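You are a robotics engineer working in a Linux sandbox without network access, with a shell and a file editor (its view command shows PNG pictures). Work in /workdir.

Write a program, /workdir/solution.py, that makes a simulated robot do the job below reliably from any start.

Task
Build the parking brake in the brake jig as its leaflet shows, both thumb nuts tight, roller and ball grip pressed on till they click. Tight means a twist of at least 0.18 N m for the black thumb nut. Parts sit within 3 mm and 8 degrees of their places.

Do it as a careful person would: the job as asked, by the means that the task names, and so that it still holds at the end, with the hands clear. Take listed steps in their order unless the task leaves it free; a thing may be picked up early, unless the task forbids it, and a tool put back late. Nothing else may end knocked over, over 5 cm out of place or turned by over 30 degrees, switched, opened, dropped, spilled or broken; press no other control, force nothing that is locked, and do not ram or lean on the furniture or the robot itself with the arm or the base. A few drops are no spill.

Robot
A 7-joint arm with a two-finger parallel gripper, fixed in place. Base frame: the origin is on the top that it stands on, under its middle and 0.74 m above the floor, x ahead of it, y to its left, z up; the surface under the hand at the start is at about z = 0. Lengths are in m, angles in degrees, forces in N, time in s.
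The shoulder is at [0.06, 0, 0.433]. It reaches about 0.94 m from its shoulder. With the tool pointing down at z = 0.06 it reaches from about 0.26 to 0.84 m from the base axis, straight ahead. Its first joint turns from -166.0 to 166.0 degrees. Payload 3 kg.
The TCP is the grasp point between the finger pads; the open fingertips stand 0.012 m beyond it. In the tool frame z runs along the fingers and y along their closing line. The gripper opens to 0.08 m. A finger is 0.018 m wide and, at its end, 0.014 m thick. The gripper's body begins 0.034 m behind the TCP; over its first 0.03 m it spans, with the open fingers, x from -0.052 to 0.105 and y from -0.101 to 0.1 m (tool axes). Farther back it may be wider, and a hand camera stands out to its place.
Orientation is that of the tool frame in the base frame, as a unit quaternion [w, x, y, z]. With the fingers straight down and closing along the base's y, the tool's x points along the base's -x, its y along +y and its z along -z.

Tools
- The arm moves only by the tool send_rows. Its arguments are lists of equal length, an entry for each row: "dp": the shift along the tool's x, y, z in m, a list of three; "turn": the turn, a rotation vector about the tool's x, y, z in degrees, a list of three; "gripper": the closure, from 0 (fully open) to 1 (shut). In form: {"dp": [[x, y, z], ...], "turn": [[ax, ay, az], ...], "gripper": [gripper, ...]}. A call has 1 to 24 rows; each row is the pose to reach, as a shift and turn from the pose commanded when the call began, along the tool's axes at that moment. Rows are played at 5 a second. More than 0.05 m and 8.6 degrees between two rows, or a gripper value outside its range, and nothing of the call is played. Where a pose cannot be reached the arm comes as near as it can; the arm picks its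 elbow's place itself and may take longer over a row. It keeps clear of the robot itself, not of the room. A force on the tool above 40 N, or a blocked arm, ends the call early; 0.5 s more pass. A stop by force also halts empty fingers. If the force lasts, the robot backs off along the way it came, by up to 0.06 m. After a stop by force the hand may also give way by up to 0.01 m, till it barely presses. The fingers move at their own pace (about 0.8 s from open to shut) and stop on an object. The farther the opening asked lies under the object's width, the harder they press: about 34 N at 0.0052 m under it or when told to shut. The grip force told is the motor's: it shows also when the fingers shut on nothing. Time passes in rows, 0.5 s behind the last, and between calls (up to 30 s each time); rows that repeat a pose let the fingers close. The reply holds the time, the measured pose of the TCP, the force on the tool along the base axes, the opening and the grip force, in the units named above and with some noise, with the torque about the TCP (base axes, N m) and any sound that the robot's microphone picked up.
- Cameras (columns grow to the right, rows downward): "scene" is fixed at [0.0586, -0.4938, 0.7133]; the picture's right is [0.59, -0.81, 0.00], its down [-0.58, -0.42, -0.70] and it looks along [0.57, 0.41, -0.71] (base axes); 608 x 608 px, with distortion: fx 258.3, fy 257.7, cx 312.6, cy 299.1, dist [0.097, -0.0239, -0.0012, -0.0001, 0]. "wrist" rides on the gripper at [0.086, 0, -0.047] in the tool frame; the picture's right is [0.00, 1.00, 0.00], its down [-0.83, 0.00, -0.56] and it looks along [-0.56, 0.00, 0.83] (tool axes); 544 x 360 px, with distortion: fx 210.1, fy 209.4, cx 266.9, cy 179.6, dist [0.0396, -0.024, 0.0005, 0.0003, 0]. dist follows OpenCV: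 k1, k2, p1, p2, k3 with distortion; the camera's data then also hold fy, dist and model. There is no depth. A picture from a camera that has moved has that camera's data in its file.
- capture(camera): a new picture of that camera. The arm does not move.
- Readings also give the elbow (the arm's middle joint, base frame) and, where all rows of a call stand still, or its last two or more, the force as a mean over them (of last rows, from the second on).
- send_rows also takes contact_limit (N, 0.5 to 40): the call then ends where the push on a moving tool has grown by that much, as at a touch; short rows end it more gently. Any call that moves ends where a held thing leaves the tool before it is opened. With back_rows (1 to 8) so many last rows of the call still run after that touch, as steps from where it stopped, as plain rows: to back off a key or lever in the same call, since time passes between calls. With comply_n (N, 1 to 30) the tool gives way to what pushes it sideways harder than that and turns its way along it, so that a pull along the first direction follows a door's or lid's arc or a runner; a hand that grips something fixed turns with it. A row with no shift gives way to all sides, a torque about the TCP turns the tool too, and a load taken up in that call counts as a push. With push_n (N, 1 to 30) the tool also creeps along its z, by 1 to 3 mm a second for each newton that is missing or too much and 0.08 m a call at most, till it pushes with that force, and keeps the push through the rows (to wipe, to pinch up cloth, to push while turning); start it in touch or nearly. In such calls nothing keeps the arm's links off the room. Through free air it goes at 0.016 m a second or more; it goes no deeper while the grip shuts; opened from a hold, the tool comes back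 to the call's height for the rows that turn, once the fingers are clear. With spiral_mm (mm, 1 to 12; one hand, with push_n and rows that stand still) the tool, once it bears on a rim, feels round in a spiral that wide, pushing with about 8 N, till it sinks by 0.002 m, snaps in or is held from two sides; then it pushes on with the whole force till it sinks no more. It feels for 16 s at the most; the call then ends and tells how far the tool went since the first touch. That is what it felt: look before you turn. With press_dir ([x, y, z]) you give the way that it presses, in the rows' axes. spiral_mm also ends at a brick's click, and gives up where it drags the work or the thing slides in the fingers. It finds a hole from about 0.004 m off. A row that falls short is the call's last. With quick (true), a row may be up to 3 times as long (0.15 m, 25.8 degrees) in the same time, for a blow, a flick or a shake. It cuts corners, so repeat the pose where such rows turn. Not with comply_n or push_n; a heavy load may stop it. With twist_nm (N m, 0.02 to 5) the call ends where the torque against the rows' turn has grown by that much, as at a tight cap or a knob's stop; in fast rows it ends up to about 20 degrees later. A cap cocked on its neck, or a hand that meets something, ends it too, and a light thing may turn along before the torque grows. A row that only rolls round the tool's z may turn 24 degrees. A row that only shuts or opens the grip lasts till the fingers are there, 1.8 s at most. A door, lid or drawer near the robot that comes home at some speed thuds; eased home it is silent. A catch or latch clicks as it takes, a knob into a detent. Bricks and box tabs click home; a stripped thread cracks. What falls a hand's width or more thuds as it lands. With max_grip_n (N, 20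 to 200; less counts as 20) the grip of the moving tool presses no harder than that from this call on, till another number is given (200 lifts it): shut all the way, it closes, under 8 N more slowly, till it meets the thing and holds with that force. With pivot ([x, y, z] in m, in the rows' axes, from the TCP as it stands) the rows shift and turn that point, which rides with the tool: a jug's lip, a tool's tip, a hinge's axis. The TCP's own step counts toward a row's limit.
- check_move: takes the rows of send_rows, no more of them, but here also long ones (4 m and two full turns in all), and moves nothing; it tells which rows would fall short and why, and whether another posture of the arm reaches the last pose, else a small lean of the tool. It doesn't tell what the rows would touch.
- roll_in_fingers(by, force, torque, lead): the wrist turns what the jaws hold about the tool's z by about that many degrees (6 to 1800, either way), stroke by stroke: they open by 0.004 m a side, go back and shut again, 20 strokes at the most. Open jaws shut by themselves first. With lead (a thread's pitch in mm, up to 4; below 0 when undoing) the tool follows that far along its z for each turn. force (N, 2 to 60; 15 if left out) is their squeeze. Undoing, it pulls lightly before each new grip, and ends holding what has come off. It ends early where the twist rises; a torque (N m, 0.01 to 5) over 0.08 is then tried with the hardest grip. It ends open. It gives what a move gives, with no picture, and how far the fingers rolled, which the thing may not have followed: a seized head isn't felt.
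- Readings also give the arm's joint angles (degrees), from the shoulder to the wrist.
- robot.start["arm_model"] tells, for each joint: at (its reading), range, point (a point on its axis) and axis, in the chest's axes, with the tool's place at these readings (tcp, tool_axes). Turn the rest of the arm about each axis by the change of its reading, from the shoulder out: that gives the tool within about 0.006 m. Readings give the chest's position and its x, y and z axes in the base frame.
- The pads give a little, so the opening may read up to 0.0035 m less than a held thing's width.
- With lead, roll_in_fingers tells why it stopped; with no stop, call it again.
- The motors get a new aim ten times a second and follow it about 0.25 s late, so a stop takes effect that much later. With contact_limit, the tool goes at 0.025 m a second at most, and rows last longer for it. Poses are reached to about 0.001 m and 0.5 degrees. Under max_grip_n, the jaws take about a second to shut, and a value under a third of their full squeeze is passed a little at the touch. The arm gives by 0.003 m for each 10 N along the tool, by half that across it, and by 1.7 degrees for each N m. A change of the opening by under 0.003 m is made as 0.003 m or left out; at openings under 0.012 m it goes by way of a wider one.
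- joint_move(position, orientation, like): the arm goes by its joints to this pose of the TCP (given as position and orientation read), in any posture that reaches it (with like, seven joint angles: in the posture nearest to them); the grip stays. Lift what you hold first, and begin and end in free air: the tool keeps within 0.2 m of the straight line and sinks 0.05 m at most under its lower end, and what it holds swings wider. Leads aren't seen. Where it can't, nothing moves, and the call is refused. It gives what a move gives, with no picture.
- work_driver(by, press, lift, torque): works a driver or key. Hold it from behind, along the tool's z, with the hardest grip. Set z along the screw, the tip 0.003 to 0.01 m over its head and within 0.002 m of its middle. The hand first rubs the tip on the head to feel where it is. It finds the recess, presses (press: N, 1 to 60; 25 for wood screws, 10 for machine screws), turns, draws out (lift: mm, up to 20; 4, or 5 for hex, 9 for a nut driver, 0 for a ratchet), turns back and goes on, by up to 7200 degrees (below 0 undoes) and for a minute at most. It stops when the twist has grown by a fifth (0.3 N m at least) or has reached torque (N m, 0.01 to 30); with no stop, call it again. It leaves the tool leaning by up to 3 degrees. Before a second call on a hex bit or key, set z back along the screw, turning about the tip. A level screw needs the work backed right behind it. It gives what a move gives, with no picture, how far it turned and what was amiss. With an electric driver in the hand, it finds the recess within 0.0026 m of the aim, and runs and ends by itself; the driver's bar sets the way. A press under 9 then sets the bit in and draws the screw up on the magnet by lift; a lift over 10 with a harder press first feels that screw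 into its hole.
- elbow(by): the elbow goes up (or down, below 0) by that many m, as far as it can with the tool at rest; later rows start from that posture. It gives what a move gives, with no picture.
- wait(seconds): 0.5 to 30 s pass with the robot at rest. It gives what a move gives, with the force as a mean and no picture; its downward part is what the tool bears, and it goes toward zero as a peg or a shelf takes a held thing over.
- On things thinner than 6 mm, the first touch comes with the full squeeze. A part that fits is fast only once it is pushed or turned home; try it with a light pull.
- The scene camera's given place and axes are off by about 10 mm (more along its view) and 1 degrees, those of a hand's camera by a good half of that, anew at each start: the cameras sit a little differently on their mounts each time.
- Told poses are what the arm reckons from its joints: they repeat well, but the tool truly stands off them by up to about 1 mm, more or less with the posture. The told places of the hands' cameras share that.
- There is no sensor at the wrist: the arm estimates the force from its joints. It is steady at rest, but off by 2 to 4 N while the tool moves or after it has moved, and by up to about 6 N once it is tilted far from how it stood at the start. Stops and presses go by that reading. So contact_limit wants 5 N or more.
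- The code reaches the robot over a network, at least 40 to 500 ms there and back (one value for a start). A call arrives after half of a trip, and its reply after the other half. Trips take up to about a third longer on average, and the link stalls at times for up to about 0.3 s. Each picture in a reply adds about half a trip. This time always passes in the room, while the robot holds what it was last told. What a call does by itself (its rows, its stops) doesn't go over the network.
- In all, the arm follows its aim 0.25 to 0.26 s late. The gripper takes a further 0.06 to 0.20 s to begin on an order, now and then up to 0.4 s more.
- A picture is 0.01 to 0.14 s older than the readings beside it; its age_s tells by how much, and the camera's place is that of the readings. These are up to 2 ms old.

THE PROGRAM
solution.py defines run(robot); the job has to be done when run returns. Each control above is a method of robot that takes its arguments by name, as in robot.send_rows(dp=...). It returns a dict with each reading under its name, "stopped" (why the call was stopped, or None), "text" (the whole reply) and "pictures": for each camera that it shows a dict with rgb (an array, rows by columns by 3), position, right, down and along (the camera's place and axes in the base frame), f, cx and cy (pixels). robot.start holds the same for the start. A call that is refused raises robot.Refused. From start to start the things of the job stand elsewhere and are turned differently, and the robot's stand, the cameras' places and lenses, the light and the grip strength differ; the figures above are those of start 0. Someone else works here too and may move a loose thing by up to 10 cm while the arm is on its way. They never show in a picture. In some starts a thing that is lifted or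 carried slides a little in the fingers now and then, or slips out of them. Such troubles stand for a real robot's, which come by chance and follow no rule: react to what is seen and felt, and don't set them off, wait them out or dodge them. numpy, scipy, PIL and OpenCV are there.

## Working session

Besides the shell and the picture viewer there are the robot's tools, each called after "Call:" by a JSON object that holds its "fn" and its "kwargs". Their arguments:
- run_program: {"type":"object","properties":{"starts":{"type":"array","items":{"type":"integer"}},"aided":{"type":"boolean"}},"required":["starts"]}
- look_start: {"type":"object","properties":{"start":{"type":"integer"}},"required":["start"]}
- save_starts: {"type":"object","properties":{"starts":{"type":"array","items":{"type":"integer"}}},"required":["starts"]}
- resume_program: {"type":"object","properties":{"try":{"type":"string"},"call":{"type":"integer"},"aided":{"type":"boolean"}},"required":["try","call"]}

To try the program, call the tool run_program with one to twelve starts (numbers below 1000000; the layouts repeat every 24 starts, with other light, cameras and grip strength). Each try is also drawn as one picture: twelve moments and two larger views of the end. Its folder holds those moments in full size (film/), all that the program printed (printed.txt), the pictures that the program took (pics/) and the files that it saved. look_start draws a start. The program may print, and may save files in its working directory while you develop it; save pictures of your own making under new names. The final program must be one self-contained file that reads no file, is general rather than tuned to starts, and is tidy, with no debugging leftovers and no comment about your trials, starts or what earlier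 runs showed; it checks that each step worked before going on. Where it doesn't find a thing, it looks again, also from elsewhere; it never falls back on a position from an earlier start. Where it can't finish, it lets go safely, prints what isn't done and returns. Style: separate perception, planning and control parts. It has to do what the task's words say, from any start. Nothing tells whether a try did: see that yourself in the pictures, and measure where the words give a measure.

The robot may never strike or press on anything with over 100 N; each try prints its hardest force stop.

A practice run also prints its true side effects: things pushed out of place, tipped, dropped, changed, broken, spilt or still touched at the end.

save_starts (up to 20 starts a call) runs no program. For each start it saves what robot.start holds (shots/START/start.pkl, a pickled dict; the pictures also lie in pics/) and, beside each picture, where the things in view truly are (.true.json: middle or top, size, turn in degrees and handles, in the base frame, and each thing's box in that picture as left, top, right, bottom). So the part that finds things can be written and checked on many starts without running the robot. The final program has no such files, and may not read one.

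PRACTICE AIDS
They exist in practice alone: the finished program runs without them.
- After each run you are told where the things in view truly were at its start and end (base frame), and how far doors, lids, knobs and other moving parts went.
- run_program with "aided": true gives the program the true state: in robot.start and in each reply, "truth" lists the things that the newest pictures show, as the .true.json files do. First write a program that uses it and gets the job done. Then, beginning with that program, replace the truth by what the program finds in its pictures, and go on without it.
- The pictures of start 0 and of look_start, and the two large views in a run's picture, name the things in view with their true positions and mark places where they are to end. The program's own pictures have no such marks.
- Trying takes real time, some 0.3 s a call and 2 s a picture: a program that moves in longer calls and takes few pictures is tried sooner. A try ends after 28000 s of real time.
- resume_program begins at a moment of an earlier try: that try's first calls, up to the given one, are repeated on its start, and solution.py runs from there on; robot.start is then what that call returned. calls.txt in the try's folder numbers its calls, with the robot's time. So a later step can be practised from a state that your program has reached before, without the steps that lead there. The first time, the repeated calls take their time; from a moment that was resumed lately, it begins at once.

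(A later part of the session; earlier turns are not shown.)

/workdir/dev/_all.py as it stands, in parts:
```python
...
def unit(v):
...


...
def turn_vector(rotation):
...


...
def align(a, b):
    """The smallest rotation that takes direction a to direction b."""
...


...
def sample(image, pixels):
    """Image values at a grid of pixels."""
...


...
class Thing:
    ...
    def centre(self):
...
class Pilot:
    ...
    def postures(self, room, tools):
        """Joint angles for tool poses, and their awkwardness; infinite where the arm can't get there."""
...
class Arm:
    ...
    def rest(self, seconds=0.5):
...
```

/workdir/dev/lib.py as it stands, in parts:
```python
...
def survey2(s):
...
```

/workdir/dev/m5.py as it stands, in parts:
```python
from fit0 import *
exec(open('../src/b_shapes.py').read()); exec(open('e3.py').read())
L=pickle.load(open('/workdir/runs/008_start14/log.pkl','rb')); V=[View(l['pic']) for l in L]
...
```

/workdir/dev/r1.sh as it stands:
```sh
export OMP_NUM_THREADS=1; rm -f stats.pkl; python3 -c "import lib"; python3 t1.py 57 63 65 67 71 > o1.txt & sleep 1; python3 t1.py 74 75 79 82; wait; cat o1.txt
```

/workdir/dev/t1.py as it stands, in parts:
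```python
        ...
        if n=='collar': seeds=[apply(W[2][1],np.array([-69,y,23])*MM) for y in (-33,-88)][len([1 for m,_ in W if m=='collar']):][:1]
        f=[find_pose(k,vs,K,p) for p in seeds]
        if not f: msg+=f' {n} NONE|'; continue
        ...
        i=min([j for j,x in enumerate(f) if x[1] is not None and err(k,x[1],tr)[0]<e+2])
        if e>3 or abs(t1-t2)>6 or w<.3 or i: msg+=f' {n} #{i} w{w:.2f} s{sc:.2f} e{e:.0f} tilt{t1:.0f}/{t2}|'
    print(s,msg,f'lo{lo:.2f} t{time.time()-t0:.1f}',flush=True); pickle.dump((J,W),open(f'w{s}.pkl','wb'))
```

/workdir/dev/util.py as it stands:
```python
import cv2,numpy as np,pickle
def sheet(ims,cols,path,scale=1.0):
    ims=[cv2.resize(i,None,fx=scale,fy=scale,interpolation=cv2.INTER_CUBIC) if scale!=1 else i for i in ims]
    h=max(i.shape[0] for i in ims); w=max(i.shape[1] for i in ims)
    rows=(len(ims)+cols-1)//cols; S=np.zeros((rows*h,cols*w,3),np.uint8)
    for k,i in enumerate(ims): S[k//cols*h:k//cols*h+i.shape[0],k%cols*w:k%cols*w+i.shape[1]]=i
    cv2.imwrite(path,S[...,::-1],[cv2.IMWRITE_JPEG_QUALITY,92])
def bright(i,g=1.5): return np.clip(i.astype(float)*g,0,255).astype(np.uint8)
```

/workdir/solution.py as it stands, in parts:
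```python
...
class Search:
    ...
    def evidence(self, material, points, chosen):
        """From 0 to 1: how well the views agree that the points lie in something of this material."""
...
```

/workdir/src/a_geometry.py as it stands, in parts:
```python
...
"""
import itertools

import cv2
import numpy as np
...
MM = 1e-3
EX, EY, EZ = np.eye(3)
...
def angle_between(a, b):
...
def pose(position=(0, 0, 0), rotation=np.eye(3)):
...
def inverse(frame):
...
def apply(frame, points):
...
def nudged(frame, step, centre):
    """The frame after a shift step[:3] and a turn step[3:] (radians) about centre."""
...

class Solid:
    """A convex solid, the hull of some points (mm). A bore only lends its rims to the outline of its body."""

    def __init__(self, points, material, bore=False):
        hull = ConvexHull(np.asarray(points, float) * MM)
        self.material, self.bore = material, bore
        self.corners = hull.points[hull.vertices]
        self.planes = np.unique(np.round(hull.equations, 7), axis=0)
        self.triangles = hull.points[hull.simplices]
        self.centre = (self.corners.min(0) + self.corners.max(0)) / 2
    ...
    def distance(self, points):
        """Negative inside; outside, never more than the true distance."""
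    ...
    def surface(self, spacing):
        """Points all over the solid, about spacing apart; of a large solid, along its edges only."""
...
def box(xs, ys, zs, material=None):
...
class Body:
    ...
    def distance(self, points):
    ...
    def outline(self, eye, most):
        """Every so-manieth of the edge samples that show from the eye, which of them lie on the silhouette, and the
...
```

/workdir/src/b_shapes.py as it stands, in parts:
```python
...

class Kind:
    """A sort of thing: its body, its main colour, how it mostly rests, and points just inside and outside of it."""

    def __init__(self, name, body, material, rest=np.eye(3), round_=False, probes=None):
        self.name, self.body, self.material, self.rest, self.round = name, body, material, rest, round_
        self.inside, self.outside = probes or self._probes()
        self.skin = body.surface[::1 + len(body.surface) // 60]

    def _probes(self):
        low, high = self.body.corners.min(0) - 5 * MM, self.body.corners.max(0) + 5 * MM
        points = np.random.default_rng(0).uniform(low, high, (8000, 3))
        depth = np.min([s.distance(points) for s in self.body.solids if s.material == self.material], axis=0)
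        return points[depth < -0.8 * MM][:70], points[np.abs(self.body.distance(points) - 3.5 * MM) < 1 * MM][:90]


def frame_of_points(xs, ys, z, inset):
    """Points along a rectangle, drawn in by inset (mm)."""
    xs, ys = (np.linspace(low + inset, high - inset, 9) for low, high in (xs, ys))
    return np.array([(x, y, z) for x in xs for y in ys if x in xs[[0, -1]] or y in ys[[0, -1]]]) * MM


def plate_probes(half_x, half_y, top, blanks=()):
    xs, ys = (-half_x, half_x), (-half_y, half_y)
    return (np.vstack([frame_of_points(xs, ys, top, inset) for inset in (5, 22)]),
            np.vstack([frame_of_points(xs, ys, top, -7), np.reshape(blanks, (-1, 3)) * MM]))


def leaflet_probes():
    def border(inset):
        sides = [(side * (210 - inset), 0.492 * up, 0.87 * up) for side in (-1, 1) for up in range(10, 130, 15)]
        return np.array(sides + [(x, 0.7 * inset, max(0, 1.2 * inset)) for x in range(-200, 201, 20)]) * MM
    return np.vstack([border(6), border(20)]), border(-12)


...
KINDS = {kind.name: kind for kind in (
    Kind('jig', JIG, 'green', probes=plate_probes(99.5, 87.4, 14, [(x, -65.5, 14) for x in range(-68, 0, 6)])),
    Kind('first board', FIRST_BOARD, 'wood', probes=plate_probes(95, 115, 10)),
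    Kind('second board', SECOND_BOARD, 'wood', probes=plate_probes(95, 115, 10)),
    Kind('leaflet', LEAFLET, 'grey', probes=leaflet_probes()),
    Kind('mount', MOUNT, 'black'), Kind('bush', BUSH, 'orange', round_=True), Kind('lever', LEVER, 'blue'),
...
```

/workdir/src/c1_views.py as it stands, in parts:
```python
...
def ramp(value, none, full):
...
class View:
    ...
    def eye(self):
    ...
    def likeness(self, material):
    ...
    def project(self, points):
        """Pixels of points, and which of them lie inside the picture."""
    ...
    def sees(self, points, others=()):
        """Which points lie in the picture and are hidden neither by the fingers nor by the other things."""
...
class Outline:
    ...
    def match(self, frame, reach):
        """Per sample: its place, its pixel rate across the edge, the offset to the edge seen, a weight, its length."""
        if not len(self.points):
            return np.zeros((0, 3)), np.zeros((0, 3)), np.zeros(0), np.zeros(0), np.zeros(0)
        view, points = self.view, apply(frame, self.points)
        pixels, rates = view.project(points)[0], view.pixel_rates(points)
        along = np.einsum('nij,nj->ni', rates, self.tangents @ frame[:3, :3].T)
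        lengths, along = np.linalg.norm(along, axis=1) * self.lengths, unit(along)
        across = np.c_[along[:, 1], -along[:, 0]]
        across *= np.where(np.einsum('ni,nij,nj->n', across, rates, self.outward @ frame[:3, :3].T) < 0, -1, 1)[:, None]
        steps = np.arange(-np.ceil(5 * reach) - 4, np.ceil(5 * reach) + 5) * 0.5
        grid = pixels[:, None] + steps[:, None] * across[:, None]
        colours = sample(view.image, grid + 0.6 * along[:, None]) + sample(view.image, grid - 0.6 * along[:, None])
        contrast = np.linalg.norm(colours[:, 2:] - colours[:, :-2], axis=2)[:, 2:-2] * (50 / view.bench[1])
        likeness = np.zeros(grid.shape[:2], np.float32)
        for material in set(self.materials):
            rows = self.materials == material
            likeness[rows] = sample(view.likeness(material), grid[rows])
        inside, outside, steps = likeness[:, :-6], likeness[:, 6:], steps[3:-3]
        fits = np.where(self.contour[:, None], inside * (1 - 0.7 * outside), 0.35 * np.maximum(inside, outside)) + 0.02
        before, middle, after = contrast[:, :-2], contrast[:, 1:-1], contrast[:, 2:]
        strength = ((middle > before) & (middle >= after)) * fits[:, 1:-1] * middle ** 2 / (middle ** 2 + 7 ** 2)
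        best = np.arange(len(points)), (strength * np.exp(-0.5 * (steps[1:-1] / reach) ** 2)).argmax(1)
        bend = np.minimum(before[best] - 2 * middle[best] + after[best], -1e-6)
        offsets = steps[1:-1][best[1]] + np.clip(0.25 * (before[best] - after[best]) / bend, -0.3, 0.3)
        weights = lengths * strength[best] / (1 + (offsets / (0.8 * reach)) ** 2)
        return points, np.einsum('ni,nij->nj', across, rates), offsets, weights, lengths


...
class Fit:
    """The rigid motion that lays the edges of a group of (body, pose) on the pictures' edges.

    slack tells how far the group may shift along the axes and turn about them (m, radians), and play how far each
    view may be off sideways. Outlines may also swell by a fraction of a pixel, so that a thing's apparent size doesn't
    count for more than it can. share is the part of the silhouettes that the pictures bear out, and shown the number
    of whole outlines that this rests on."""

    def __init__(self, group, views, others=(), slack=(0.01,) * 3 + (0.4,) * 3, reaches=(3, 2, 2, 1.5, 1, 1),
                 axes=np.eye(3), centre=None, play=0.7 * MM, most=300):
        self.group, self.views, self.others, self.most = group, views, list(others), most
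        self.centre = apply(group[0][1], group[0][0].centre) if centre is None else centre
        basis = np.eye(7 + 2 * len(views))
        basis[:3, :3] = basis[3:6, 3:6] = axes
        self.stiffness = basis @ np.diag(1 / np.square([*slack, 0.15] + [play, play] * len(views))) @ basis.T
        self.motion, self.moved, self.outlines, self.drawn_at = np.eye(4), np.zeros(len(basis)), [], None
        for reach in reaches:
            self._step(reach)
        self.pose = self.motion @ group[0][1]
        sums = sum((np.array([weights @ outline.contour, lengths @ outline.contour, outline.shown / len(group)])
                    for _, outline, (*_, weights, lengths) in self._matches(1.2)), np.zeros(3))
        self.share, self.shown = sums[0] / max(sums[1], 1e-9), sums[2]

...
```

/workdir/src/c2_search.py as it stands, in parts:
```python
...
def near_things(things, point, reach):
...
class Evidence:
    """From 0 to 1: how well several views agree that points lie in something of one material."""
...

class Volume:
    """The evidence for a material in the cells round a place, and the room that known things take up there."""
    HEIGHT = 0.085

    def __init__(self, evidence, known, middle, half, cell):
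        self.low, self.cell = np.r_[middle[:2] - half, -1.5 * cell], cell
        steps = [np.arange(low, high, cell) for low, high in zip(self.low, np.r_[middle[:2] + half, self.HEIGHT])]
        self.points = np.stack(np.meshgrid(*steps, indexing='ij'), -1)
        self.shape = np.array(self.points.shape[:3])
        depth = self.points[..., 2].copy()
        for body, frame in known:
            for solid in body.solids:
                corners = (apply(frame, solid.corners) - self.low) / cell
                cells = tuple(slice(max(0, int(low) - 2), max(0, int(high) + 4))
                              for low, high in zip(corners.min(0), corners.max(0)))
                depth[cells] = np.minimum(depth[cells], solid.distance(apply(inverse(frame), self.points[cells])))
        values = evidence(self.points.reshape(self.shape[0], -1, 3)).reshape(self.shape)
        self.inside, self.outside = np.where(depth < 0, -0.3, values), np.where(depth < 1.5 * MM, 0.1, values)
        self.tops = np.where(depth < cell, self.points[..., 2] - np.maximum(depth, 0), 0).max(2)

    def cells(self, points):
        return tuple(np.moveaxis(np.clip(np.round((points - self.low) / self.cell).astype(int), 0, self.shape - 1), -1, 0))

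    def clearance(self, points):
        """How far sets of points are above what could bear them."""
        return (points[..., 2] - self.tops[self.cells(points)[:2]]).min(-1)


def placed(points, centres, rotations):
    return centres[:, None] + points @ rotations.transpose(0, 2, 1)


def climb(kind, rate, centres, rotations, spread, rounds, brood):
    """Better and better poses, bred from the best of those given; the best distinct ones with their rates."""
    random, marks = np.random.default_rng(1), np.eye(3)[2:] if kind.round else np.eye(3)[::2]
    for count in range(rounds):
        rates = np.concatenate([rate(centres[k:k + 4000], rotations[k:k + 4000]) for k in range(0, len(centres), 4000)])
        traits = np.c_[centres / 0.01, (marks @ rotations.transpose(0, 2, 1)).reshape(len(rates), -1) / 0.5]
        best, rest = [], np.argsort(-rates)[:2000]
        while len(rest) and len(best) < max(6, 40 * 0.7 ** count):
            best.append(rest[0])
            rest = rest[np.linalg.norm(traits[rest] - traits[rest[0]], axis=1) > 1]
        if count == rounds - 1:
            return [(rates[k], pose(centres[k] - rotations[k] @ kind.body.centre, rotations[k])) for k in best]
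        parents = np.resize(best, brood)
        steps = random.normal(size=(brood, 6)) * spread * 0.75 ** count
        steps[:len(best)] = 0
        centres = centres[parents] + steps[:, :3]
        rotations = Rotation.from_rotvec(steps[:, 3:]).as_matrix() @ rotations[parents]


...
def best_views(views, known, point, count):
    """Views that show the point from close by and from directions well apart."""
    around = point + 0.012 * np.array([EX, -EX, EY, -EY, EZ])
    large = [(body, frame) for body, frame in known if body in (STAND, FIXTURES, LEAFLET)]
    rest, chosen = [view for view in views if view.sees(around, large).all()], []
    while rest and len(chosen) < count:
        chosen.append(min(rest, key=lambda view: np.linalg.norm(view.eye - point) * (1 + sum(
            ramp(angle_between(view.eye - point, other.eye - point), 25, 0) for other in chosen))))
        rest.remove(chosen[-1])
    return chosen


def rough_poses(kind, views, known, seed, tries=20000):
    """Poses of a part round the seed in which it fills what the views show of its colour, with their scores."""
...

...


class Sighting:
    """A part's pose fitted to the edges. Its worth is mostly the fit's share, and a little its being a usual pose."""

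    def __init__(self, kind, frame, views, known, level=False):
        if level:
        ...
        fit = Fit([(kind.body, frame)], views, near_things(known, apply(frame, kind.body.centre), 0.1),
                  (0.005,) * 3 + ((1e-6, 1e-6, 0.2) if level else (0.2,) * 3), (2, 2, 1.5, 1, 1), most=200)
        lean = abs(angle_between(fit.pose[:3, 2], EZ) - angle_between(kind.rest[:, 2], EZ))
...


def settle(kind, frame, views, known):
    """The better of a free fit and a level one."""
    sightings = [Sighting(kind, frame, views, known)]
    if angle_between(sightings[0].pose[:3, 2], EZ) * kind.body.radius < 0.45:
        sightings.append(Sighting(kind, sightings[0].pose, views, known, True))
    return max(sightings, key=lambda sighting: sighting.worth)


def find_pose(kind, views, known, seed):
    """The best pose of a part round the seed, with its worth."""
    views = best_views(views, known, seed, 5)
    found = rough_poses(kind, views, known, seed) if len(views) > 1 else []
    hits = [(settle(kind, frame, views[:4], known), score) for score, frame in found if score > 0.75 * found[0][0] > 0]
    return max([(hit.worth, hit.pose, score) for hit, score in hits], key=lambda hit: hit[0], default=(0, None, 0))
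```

```bash
cd /workdir && python3 - <<'EOF'
s=open('src/c2_search.py').read()
a=s.index('class Volume:'); b=s.index('def placed(')
s=s[:a]+'''class Volume(Grid):
    """The evidence for a material in the cells round a place, and the room that known things take up there."""
    HEIGHT = 0.085

    def __init__(self, views, material, known, middle, half, cell):
        super().__init__(np.r_[middle[:2] - half, -1.5 * cell], np.r_[middle[:2] + half, self.HEIGHT], cell)
        self.depth = self.points[..., 2].copy()
        for body, frame in known:
            for solid in body.solids:
                corners = (apply(frame, solid.corners) - self.low) / cell
                cells = tuple(slice(max(0, int(low) - 2), max(0, int(high) + 4))
                              for low, high in zip(corners.min(0), corners.max(0)))
                self.depth[cells] = np.minimum(self.depth[cells], solid.distance(apply(inverse(frame), self.points[cells])))
        self.evidence = Evidence(views, material)(self.points.reshape(self.shape[0], -1, 3)).reshape(self.shape)
        self.evidence[self.depth < 0] = -0.3
        self.tops = np.where(self.depth < cell, self.points[..., 2] - np.maximum(self.depth, 0), 0).max(2)

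    def clearance(self, points):
        """How far sets of points are above what could bear them."""
        return (points[..., 2] - self.tops[self.cells(points)[:2]]).min(-1)

    def rays(self, views, count, steps=7):
        """For some pixels that show the material, points along their rays where the other views allow it."""
        points, rays = self.points[(self.evidence > 0.55) & (self.depth > 1.5 * MM)], [np.zeros((0, steps, 3))]
        for view in views if len(points) else ():
            pixels, ranges = view.project(points)[0], np.linalg.norm(points - view.eye, axis=1)
            bins = np.floor(pixels / (1.3 * self.cell * view.focal / ranges.mean())) @ (1, 1e4)
            order = np.lexsort((ranges, bins))
            _, first, sizes = np.unique(bins[order], return_index=True, return_counts=True)
            rays.append(points[order[first[:, None] + (np.outer(sizes - 1, np.linspace(0, 1, steps)) + 0.5).astype(int)]])
        rays = np.concatenate(rays)
        return rays[np.random.default_rng(1).permutation(len(rays))[:count]]


'''+s[b:]
a=s.index('def rough_poses('); b=s.index('class Sighting:')
s=s[:a]+'''def rough_poses(kind, views, known, seed, tries=24000):
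    """Poses of a part round the seed in which it lies within what the views show of its colour, and covers that."""
    def fill(centres, rotations):
        inside, skin = (placed(probes - body.centre, centres, rotations) for probes in (kind.inside, kind.skin))
        lean = np.abs(np.arccos(np.clip(rotations[:, 2, 2], -1, 1)) - np.arccos(kind.rest[2, 2]))
        return (volume.evidence[volume.cells(inside)].mean(1) - 0.1 * ramp(volume.clearance(skin), 1 * MM, 8 * MM)
                - 0.06 * ramp(lean, 0, 0.8))

    def rate(centres, rotations):
        local = (rays.reshape(-1, 3) - centres[:, None]).astype(np.float32) @ rotations.astype(np.float32)
        misses = kind.distances[kind.grid.cells(local + body.centre.astype(np.float32))]
        return (fill(centres, rotations) + ramp(misses.reshape(len(centres), len(rays), -1).min(2), 3 * MM, 0).mean(1)) / 2

    body, random = kind.body, np.random.default_rng(1)
    volume = Volume(views, kind.material, near_things(known, seed, 2 * body.radius + 0.02), seed,
                    1.8 * body.radius + 0.008, np.clip(body.radius / 18, 1.2 * MM, 2.2 * MM))
    rays = volume.rays(views, 200)
    if len(rays) < 20:
        return []
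    odds = np.maximum(volume.evidence, 0.01) ** 4 * (np.linalg.norm(volume.points - seed, axis=-1) < 0.02)
    anchors = volume.points.reshape(-1, 3)[random.choice(odds.size, tries, p=odds.ravel() / odds.sum())]
    spins = Rotation.from_rotvec(np.outer(random.uniform(0, 2 * np.pi, tries), EZ))
    leans = random.normal(size=(tries, 3)) * np.resize([0, 0.2, 1.5], tries)[:, None]
    rotations = (spins * Rotation.from_rotvec(leans)).as_matrix() @ kind.rest
    starts = kind.inside[random.integers(len(kind.inside), size=tries)] - body.centre
    centres = anchors - np.einsum('nij,nj->ni', rotations, starts)
    kept = np.argsort(-fill(centres, rotations))[:3000]
    spread = (0.003,) * 3 + (min(0.25, 0.004 / body.radius + 0.06),) * 3
    return climb(kind, rate, centres[kept], rotations[kept], spread, 9, 800)


'''+s[b:]
s=s.replace("range(0, len(centres), 4000)","range(0, len(centres), 1000)").replace("k:k + 4000","k:k + 1000")
a=s.index('def settle(')
s=s[:a]+'''def settle(kind, frame, views, known):
    """The better of a free fit and a level one."""
    sightings = [Sighting(kind, frame, views, known)]
    if angle_between(sightings[0].pose[:3, 2], EZ) * kind.body.radius < 0.8:
        sightings.append(Sighting(kind, sightings[0].pose, views, known, True))
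    return max(sightings, key=lambda sighting: sighting.worth)


def polish(kind, sighting, views, known, tries):
    """The best of a sighting and of fits that begin a little off it."""
    random = np.random.default_rng(1)
    for _ in range(tries):
        step = random.normal(size=6) * ((1.5 * MM,) * 3 + (min(0.2, 0.003 / kind.body.radius + 0.06),) * 3)
        other = settle(kind, nudged(sighting.pose, step, apply(sighting.pose, kind.body.centre)), views, known)
        sighting = other if other.worth > sighting.worth else sighting
    return sighting


def find_pose(kind, views, known, seed):
    """The best pose of a part round the seed, with its worth."""
    views = best_views(views, known, seed, 5)
    found = rough_poses(kind, views, known, seed) if len(views) > 1 else []
    hits = [(settle(kind, frame, views[:4], known), score) for score, frame in found if score > 0.85 * found[0][0] > 0]
    if not hits:
        return 0, None, 0
    hit, score = max(hits, key=lambda hit: hit[0].worth)
    hit = polish(kind, hit, views[:4], known, 6) if hit.worth > 0.1 else hit
    return hit.worth, hit.pose, score
'''
s=s.replace("(2, 2, 1.5, 1, 1), most=200)","(3, 2, 2, 1.5, 1, 1), most=200)")
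s=s.replace('''    rest, chosen = [view for view in views if view.sees(around, large).all()], []
''','''    rest, chosen = [view for view in views if view.sees(around, large).all()], []
''').replace('''        chosen.append(min(rest, key=lambda view: np.linalg.norm(view.eye - point) * (1 + sum(
            ramp(angle_between(view.eye - point, other.eye - point), 25, 0) for other in chosen))))
''','''        chosen.append(min(rest, key=lambda view: np.linalg.norm(view.eye - point) * (
            1 + ramp(angle_between(point - view.eye, view.pose[:3, 2]), 30, 60)
            + sum(ramp(angle_between(view.eye - point, other.eye - point), 25, 0) for other in chosen))))
''')
open('src/c2_search.py','w').write(s)

s=open('src/a_geometry.py').read()
s=s.replace('''class Solid:
''','''class Grid:
    """Cubic cells that fill a box."""

    def __init__(self, low, high, cell):
        self.low, self.cell = low.astype(np.float32), np.float32(cell)
        self.points = np.stack(np.meshgrid(*[np.arange(a, b, cell) for a, b in zip(low, high)], indexing='ij'), -1)
        self.shape = self.points.shape[:3]

    def cells(self, points):
        """Indices of the cells nearest to the points."""
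        return tuple(np.clip(((points[..., k] - self.low[k]) / self.cell + 0.5).astype(np.int32), 0, self.shape[k] - 1)
                     for k in range(3))


class Solid:
''',1)
s=s.replace("import itertools\n","import itertools\nfrom functools import cached_property\n")
open('src/a_geometry.py','w').write(s)

s=open('src/b_shapes.py').read()
a=s.index('class Kind:'); b=s.index('def frame_of_points(')
s=s[:a]+'''class Kind:
    """A sort of part: its body, its main colour, how it mostly rests, and points within it and on its skin."""

    def __init__(self, name, body, material, rest=np.eye(3), round_=False):
        self.name, self.body, self.material, self.rest, self.round = name, body, material, rest, round_
        self.grid = Grid(body.corners.min(0) - 4 * MM, body.corners.max(0) + 5 * MM, 1 * MM)
        self.skin = body.surface[::1 + len(body.surface) // 60]
        points = np.random.default_rng(0).permutation(self.grid.points.reshape(-1, 3))[:8000]
        depth = np.min([solid.distance(points) for solid in body.solids if solid.material == material], axis=0)
        self.inside = points[np.abs(depth + 1.5 * MM) < 0.9 * MM][:80]

    @cached_property
    def distances(self):
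        return np.stack([self.body.distance(layer) for layer in self.grid.points]).astype(np.float32)


class Furnishing:
    """A sort of thing that stands level, with points just inside and just outside of its main colour."""
    round = False

    def __init__(self, name, body, material, probes):
        self.name, self.body, self.material, (self.inside, self.outside) = name, body, material, probes


'''+s[b:]
for n in ("'jig'","'first board'","'second board'","'leaflet'"): s=s.replace("Kind("+n,"Furnishing("+n)
s=s.replace("probes=plate_probes","plate_probes").replace("probes=leaflet_probes","leaflet_probes")
open('src/b_shapes.py','w').write(s)

s=open('src/c1_views.py').read()
s=s.replace('''        sums = sum((np.array([weights @ outline.contour, lengths @ outline.contour, outline.shown / len(group)])
''','''        sums = sum((np.array([weights.sum(), lengths @ np.where(outline.contour, 1, 0.35), outline.shown / len(group)])
''').replace("share is the part of the silhouettes that","share is the part of the edges that")
open('src/c1_views.py','w').write(s)
EOF
cd dev; bash r1.sh
```

```text
74 t1.9| lo0.50 t44.7
75 t2.0| lo0.33 t44.5
79 t2.1| lo0.40 t48.4
82 t2.1| collar #0 w0.74 s0.88 e0 tilt7/0| lo0.43 t51.8
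57 t1.8| shoe arm #1 w0.68 s0.63 e1 tilt0/0| lo0.53 t47.4
63 t2.0| collar #0 w0.69 s0.93 e1 tilt11/0| thumb nut #0 w0.38 s0.52 e237 tilt0/0| lo0.35 t47.7
65 t2.1| shoe arm #1 w0.49 s0.43 e2 tilt12/13| lo0.41 t49.4
67 t2.2| lever #1 w0.57 s0.82 e1 tilt38/37| shoe arm #1 w0.53 s0.65 e2 tilt5/5| lo0.44 t48.0
71 t2.2| bush #0 w0.44 s0.86 e3 tilt0/45| thumb nut #0 w0.22 s0.74 e7 tilt125/0| lo0.22 t47.2
```

```bash
cd /workdir/dev && OMP_NUM_THREADS=1 python3 t14.py bush,71,1 "thumb nut,71,1" ; OMP_NUM_THREADS=1 python3 t13.py bush,71,1 "thumb nut,71,1" "thumb nut,63,1" "thumb nut,63,0" mount,75,0 bush,63,1
```

```text
bush,71,1 yaw -121.0 tilt 45: s0.88 e1 y-112 t50>w0.43 e1 t42 | s0.86 e3 y107 t111>w0.32 e5 t116 | s0.85 e3 y-157 t58>w0.42 e3 t0 | s0.85 e3 y-179 t23>w0.46 e2 t35 | s0.85 e4 y-27 t171>w0.37 e6 t167 | s0.84 e5 y-63 t135>w0.36 e5 t144 | 0.7 0.3
thumb nut,71,1 yaw 166.0 tilt 0: s0.84 e5 y-57 t79>w0.18 e4 t80 | s0.83 e3 y126 t75>w0.19 e6 t75 | s0.83 e4 y74 t84>w0.19 e5 t87 | s0.83 e4 y-69 t75>w0.22 e5 t80 | s0.83 e3 y-168 t4>w0.41 e2 t0 | s0.82 e6 y-47 t100>w0.21 e5 t101 | 0.7 0.3
```

View /workdir/dev/v/a.png

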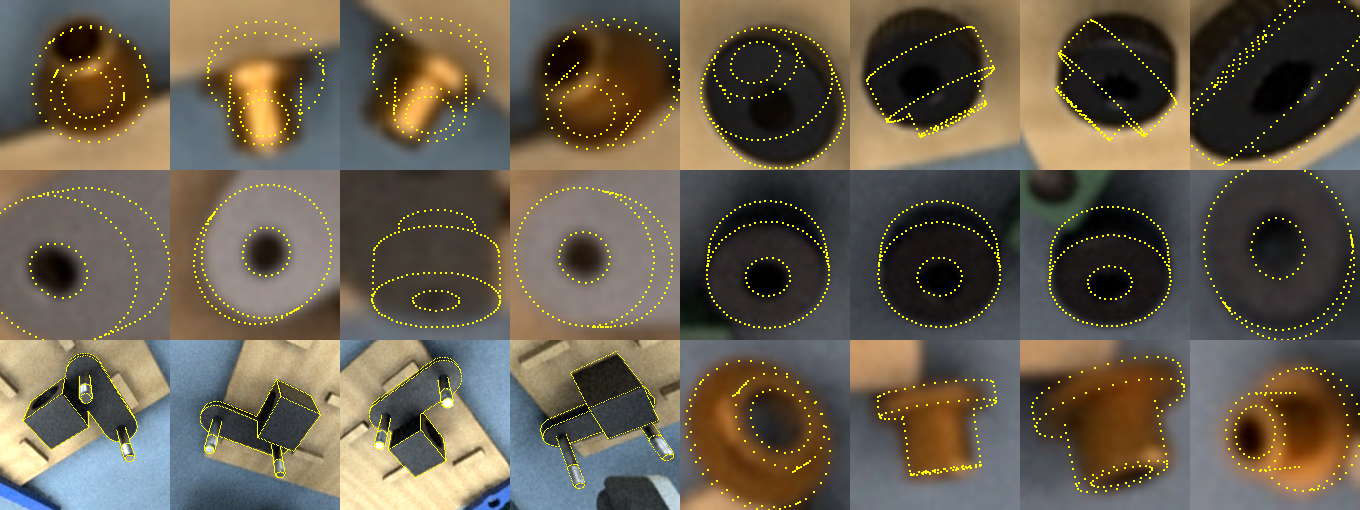

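```bash
cd /workdir && python3 - <<'EOF'
s=open('src/c2_search.py').read()
a=s.index('def rough_poses(')
s=s[:a]+'''class Sighting:
    """A part's pose fitted to the edges. Its worth is mostly the fit's share, and a little its being a usual pose."""

    def __init__(self, kind, frame, views, known, level=False):
        centre = apply(frame, kind.body.centre)
        if level:
            frame = nudged(frame, np.r_[0, 0, 0, np.radians(turn_vector(align(frame[:3, 2], EZ)))], centre)
        fit = Fit([(kind.body, frame)], views, near_things(known, centre, 0.1),
                  (0.005,) * 3 + ((1e-6, 1e-6, 0.2) if level else (0.2,) * 3), most=200)
        sunk = -apply(fit.pose, kind.body.corners)[:, 2].min()
        self.pose = fit.pose
        self.worth = fit.share * min(1, fit.shown) * ramp(sunk, 8 * MM, 2 * MM) * (1.07 if level else 1)


def settle(kind, frame, views, known):
    """A free fit of a part and, if it lies nearly level, a level one."""
    free = Sighting(kind, frame, views, known)
    nearly_level = angle_between(free.pose[:3, 2], EZ) * kind.body.radius < 0.5
    return [free] + [Sighting(kind, free.pose, views, known, True)] * int(nearly_level)


class PoseSearch:
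    """Finds the pose of a part round a seed: first one that lies within what the views show of its colour and covers
    that, then one that fits the edges as well."""

    def __init__(self, kind, views, known, seed):
        self.kind, self.known, self.seed, self.random = kind, known, seed, np.random.default_rng(1)
        self.views, radius = best_views(views, known, seed, 5), kind.body.radius
        self.volume = Volume(self.views, kind.material, near_things(known, seed, 2 * radius + 0.02), seed,
                             1.8 * radius + 0.008, np.clip(radius / 18, 1.2 * MM, 2.2 * MM))
        self.rays = self.volume.rays(self.views, 200)

    def fill(self, centres, rotations):
        kind, volume = self.kind, self.volume
        inside, skin = (placed(probes - kind.body.centre, centres, rotations) for probes in (kind.inside, kind.skin))
        lean = np.abs(np.arccos(np.clip(rotations[:, 2, 2], -1, 1)) - np.arccos(kind.rest[2, 2]))
        return (volume.evidence[volume.cells(inside)].mean(1) - 0.1 * ramp(volume.clearance(skin), 1 * MM, 8 * MM)
                - 0.06 * ramp(lean, 0, 0.8))

    def rate(self, centres, rotations):
        local = (self.rays.reshape(-1, 3) - centres[:, None]).astype(np.float32) @ rotations.astype(np.float32)
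        misses = self.kind.distances[self.kind.grid.cells(local + self.kind.body.centre.astype(np.float32))]
        cover = ramp(misses.reshape(len(centres), len(self.rays), -1).min(2), 3 * MM, 0).mean(1)
        return (self.fill(centres, rotations) + cover) / 2

    def rough_poses(self, leans, tries):
        """Good poses with their rates, bred from ones that lean from the part's rest by about so many radians."""
        kind, volume, random = self.kind, self.volume, self.random
        odds = np.maximum(volume.evidence, 0.01) ** 4 * (np.linalg.norm(volume.points - self.seed, axis=-1) < 0.02)
        anchors = volume.points.reshape(-1, 3)[random.choice(odds.size, tries, p=odds.ravel() / odds.sum())]
        spins = Rotation.from_rotvec(np.outer(random.uniform(0, 2 * np.pi, tries), EZ))
        tilts = Rotation.from_rotvec(random.normal(size=(tries, 3)) * np.resize(leans, tries)[:, None])
        rotations = (spins * tilts).as_matrix() @ kind.rest
        starts = kind.inside[random.integers(len(kind.inside), size=tries)] - kind.body.centre
        centres = anchors - np.einsum('nij,nj->ni', rotations, starts)
        kept, swing = np.argsort(-self.fill(centres, rotations))[:tries // 8], min(0.25, 0.004 / kind.body.radius + 0.06)
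        spread = (0.003,) * 3 + (min(swing, max(leans)),) * 2 + (swing,)
        return climb(kind, self.rate, centres[kept], rotations[kept], spread, 9, tries // 30)

    def judged(self, frame):
        sightings = settle(self.kind, frame, self.views[:4], self.known)
        for sighting in sightings:
            where = apply(sighting.pose, self.kind.body.centre)[None], sighting.pose[None, :3, :3]
            sighting.fill = self.fill(*where)[0]
            sighting.merit = sighting.worth * max(0, self.rate(*where)[0]) ** 2
        return sightings

    def best(self):
        """The best sighting, or None."""
        if len(self.views) < 2 or len(self.rays) < 20:
            return None
        found = self.rough_poses([0], 6000)[:2] + self.rough_poses([0.1, 0.3, 1.5], 24000)
        sightings = [sighting for rate, frame in found if rate >= max(found, key=lambda hit: hit[0])[0] - 0.12
                     for sighting in self.judged(frame)]
        for _ in range(6):
            best = max(sightings, key=lambda sighting: sighting.merit)
            step = self.random.normal(size=6) * ((1.5 * MM,) * 3 + (min(0.2, 0.003 / self.kind.body.radius + 0.06),) * 3)
            if best.worth > 0.1:
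                sightings += self.judged(nudged(best.pose, step, apply(best.pose, self.kind.body.centre)))
        return max(sightings, key=lambda sighting: sighting.merit)
'''
s=s.replace('''    return [free] + [Sighting(kind, free.pose, views, known, True)] * int(nearly_level)
''','''    return [free, Sighting(kind, free.pose, views, known, True)] if nearly_level else [free]
''')
open('src/c2_search.py','w').write(s)
s=open('src/c1_views.py').read()
s=s.replace("steps = np.arange(-np.ceil(5 * reach) - 4, np.ceil(5 * reach) + 5) * 0.5","steps = np.arange(-np.ceil(5 * reach) - 4, np.ceil(5 * reach) + 7) * 0.5")
s=s.replace("axis=2)[:, 2:-2] * (50","axis=2)[:, 2:-4] * (50")
s=s.replace("inside, outside, steps = likeness[:, :-6], likeness[:, 6:], steps[3:-3]","inside, outside, steps = likeness[:, :-8], likeness[:, 8:], steps[3:-5]")
open('src/c1_views.py','w').write(s)
s=open('dev/t1.py').read()
s=s.replace("f=[find_pose(k,vs,K,p) for p in seeds]","f=[PoseSearch(k,vs,K,p).best() for p in seeds]; f=[(h.worth*h.fill,h.pose,h.fill) if h else (0,None,0) for h in f]")
s=s.replace("w<.3 or i","w<.25 or i")
open('dev/t1.py','w').write(s)
EOF
cd dev; bash r1.sh; cat > t15.py <<'EOF'
import pickle,numpy as np,collections
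f=open('stats.pkl','rb'); D=collections.defaultdict(list)
try:
    while 1:
        s,n,es=pickle.load(f); D[n]+=es
except EOFError: pass
for n,es in D.items():
    es=np.array(es); w=es[:,0]/np.maximum(es[:,1],1e-3); g=es[:,2]<3.5; b=es[:,2]>15
    print(f'{n:10s} good worth {w[g].min():.2f}..{w[g].max():.2f} fill {es[g,1].min():.2f}..{es[g,1].max():.2f} | bad',sorted([(round(float(a),2),round(float(c),2)) for a,c in zip(w[b],es[b,1])],key=lambda x:-x[0]*x[1])[:4])
EOF
python3 t15.py
```

```text
74 t2.1| lo0.38 t56.0
75 t2.1| shoe arm #0 w0.24 s0.64 e2 tilt90/90| lo0.24 t51.8
79 t2.1| lo0.31 t55.3
82 t2.0| lo0.33 t57.7
57 t2.0| shoe arm #1 w0.51 s0.66 e0 tilt0/0| lo0.40 t59.5
63 t2.1| collar #0 w0.55 s0.80 e1 tilt12/0| lo0.27 t56.9
65 t2.0| bush #0 w0.35 s0.80 e2 tilt51/44| shoe arm #1 w0.37 s0.70 e2 tilt12/13| lo0.35 t53.4
67 t2.1| shoe arm #1 w0.33 s0.62 e2 tilt5/5| lo0.31 t52.9
71 t2.3| lo0.30 t61.9
link       good worth 0.62..0.83 fill 0.75..0.99 | bad [(0.24, 0.39), (0.23, 0.34), (0.22, 0.31), (0.16, 0.34)]
cover      good worth 0.53..0.75 fill 0.86..0.92 | bad [(0.43, 0.73), (0.43, 0.72), (0.33, 0.82), (0.32, 0.82)]
collar     good worth 0.63..0.86 fill 0.58..0.88 | bad []
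lever      good worth 0.41..0.74 fill 0.63..0.93 | bad []
ball grip  good worth 0.69..0.87 fill 0.81..0.98 | bad []
bush       good worth 0.39..0.79 fill 0.59..0.94 | bad [(0.34, 0.69), (0.34, 0.69), (0.33, 0.6)]
mount      good worth 0.49..0.78 fill 0.76..0.95 | bad [(0.11, 0.7), (0.08, 0.46), (0.09, 0.36), (0.09, 0.35)]
roller     good worth 0.43..0.81 fill 0.92..1.00 | bad [(0.35, 0.97), (0.41, 0.6), (0.3, 0.58), (0.31, 0.54)]
thumb nut  good worth 0.38..0.89 fill 0.71..0.98 | bad [(0.25, 0.95), (0.24, 0.98), (0.24, 0.98), (0.25, 0.61)]
shoe arm   good worth 0.37..0.76 fill 0.58..0.83 | bad [(0.21, 0.88), (0.19, 0.45), (0.2, 0.4), (0.18, 0.35)]
```

```bash
cd /workdir/dev
cat > t16.py <<'EOF'
from lib import *
rows=[]
for s in (57,63,65,67,71,74,75,79,82):
    J,vs,n,L=survey2(s); _,W=pickle.load(open(f'w{s}.pkl','rb')); T=[T for n,T in W if n=='roller'][0]; ims=[]
    for z,sg in ((0,-1),(.046,1)):
        c=apply(T,(0,0,z)); nrm=sg*T[:3,2]
        v=max([v for v in vs if v.sees(c[None])[0]],key=lambda v:unit(v.eye-c)@nrm/np.linalg.norm(v.eye-c))
        g=np.stack(np.meshgrid(np.linspace(-.014,.014,70),np.linspace(-.014,.014,70)),-1); a=unit(np.cross(EZ,nrm)); P=c+g[...,:1]*a-g[...,1:]*np.cross(nrm,a)
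        im=sample(v.rgb.astype(np.float32),v.project(P)[0]); im=(255*np.clip(im/v.bench[1]*1.6,0,1)**.6).astype(np.uint8); im=cv2.resize(im,None,fx=2,fy=2)
        cv2.putText(im,f'{angle_between(v.eye-c,nrm):.0f} {np.linalg.norm(v.eye-c)*100:.0f}',(2,14),0,.5,(255,255,0)); ims.append(im)
    rows.append(np.vstack(ims))
cv2.imwrite('v/a.png',np.hstack(rows)[...,::-1])
EOF
OMP_NUM_THREADS=1 python3 t16.py
```

```text
(no output)
```

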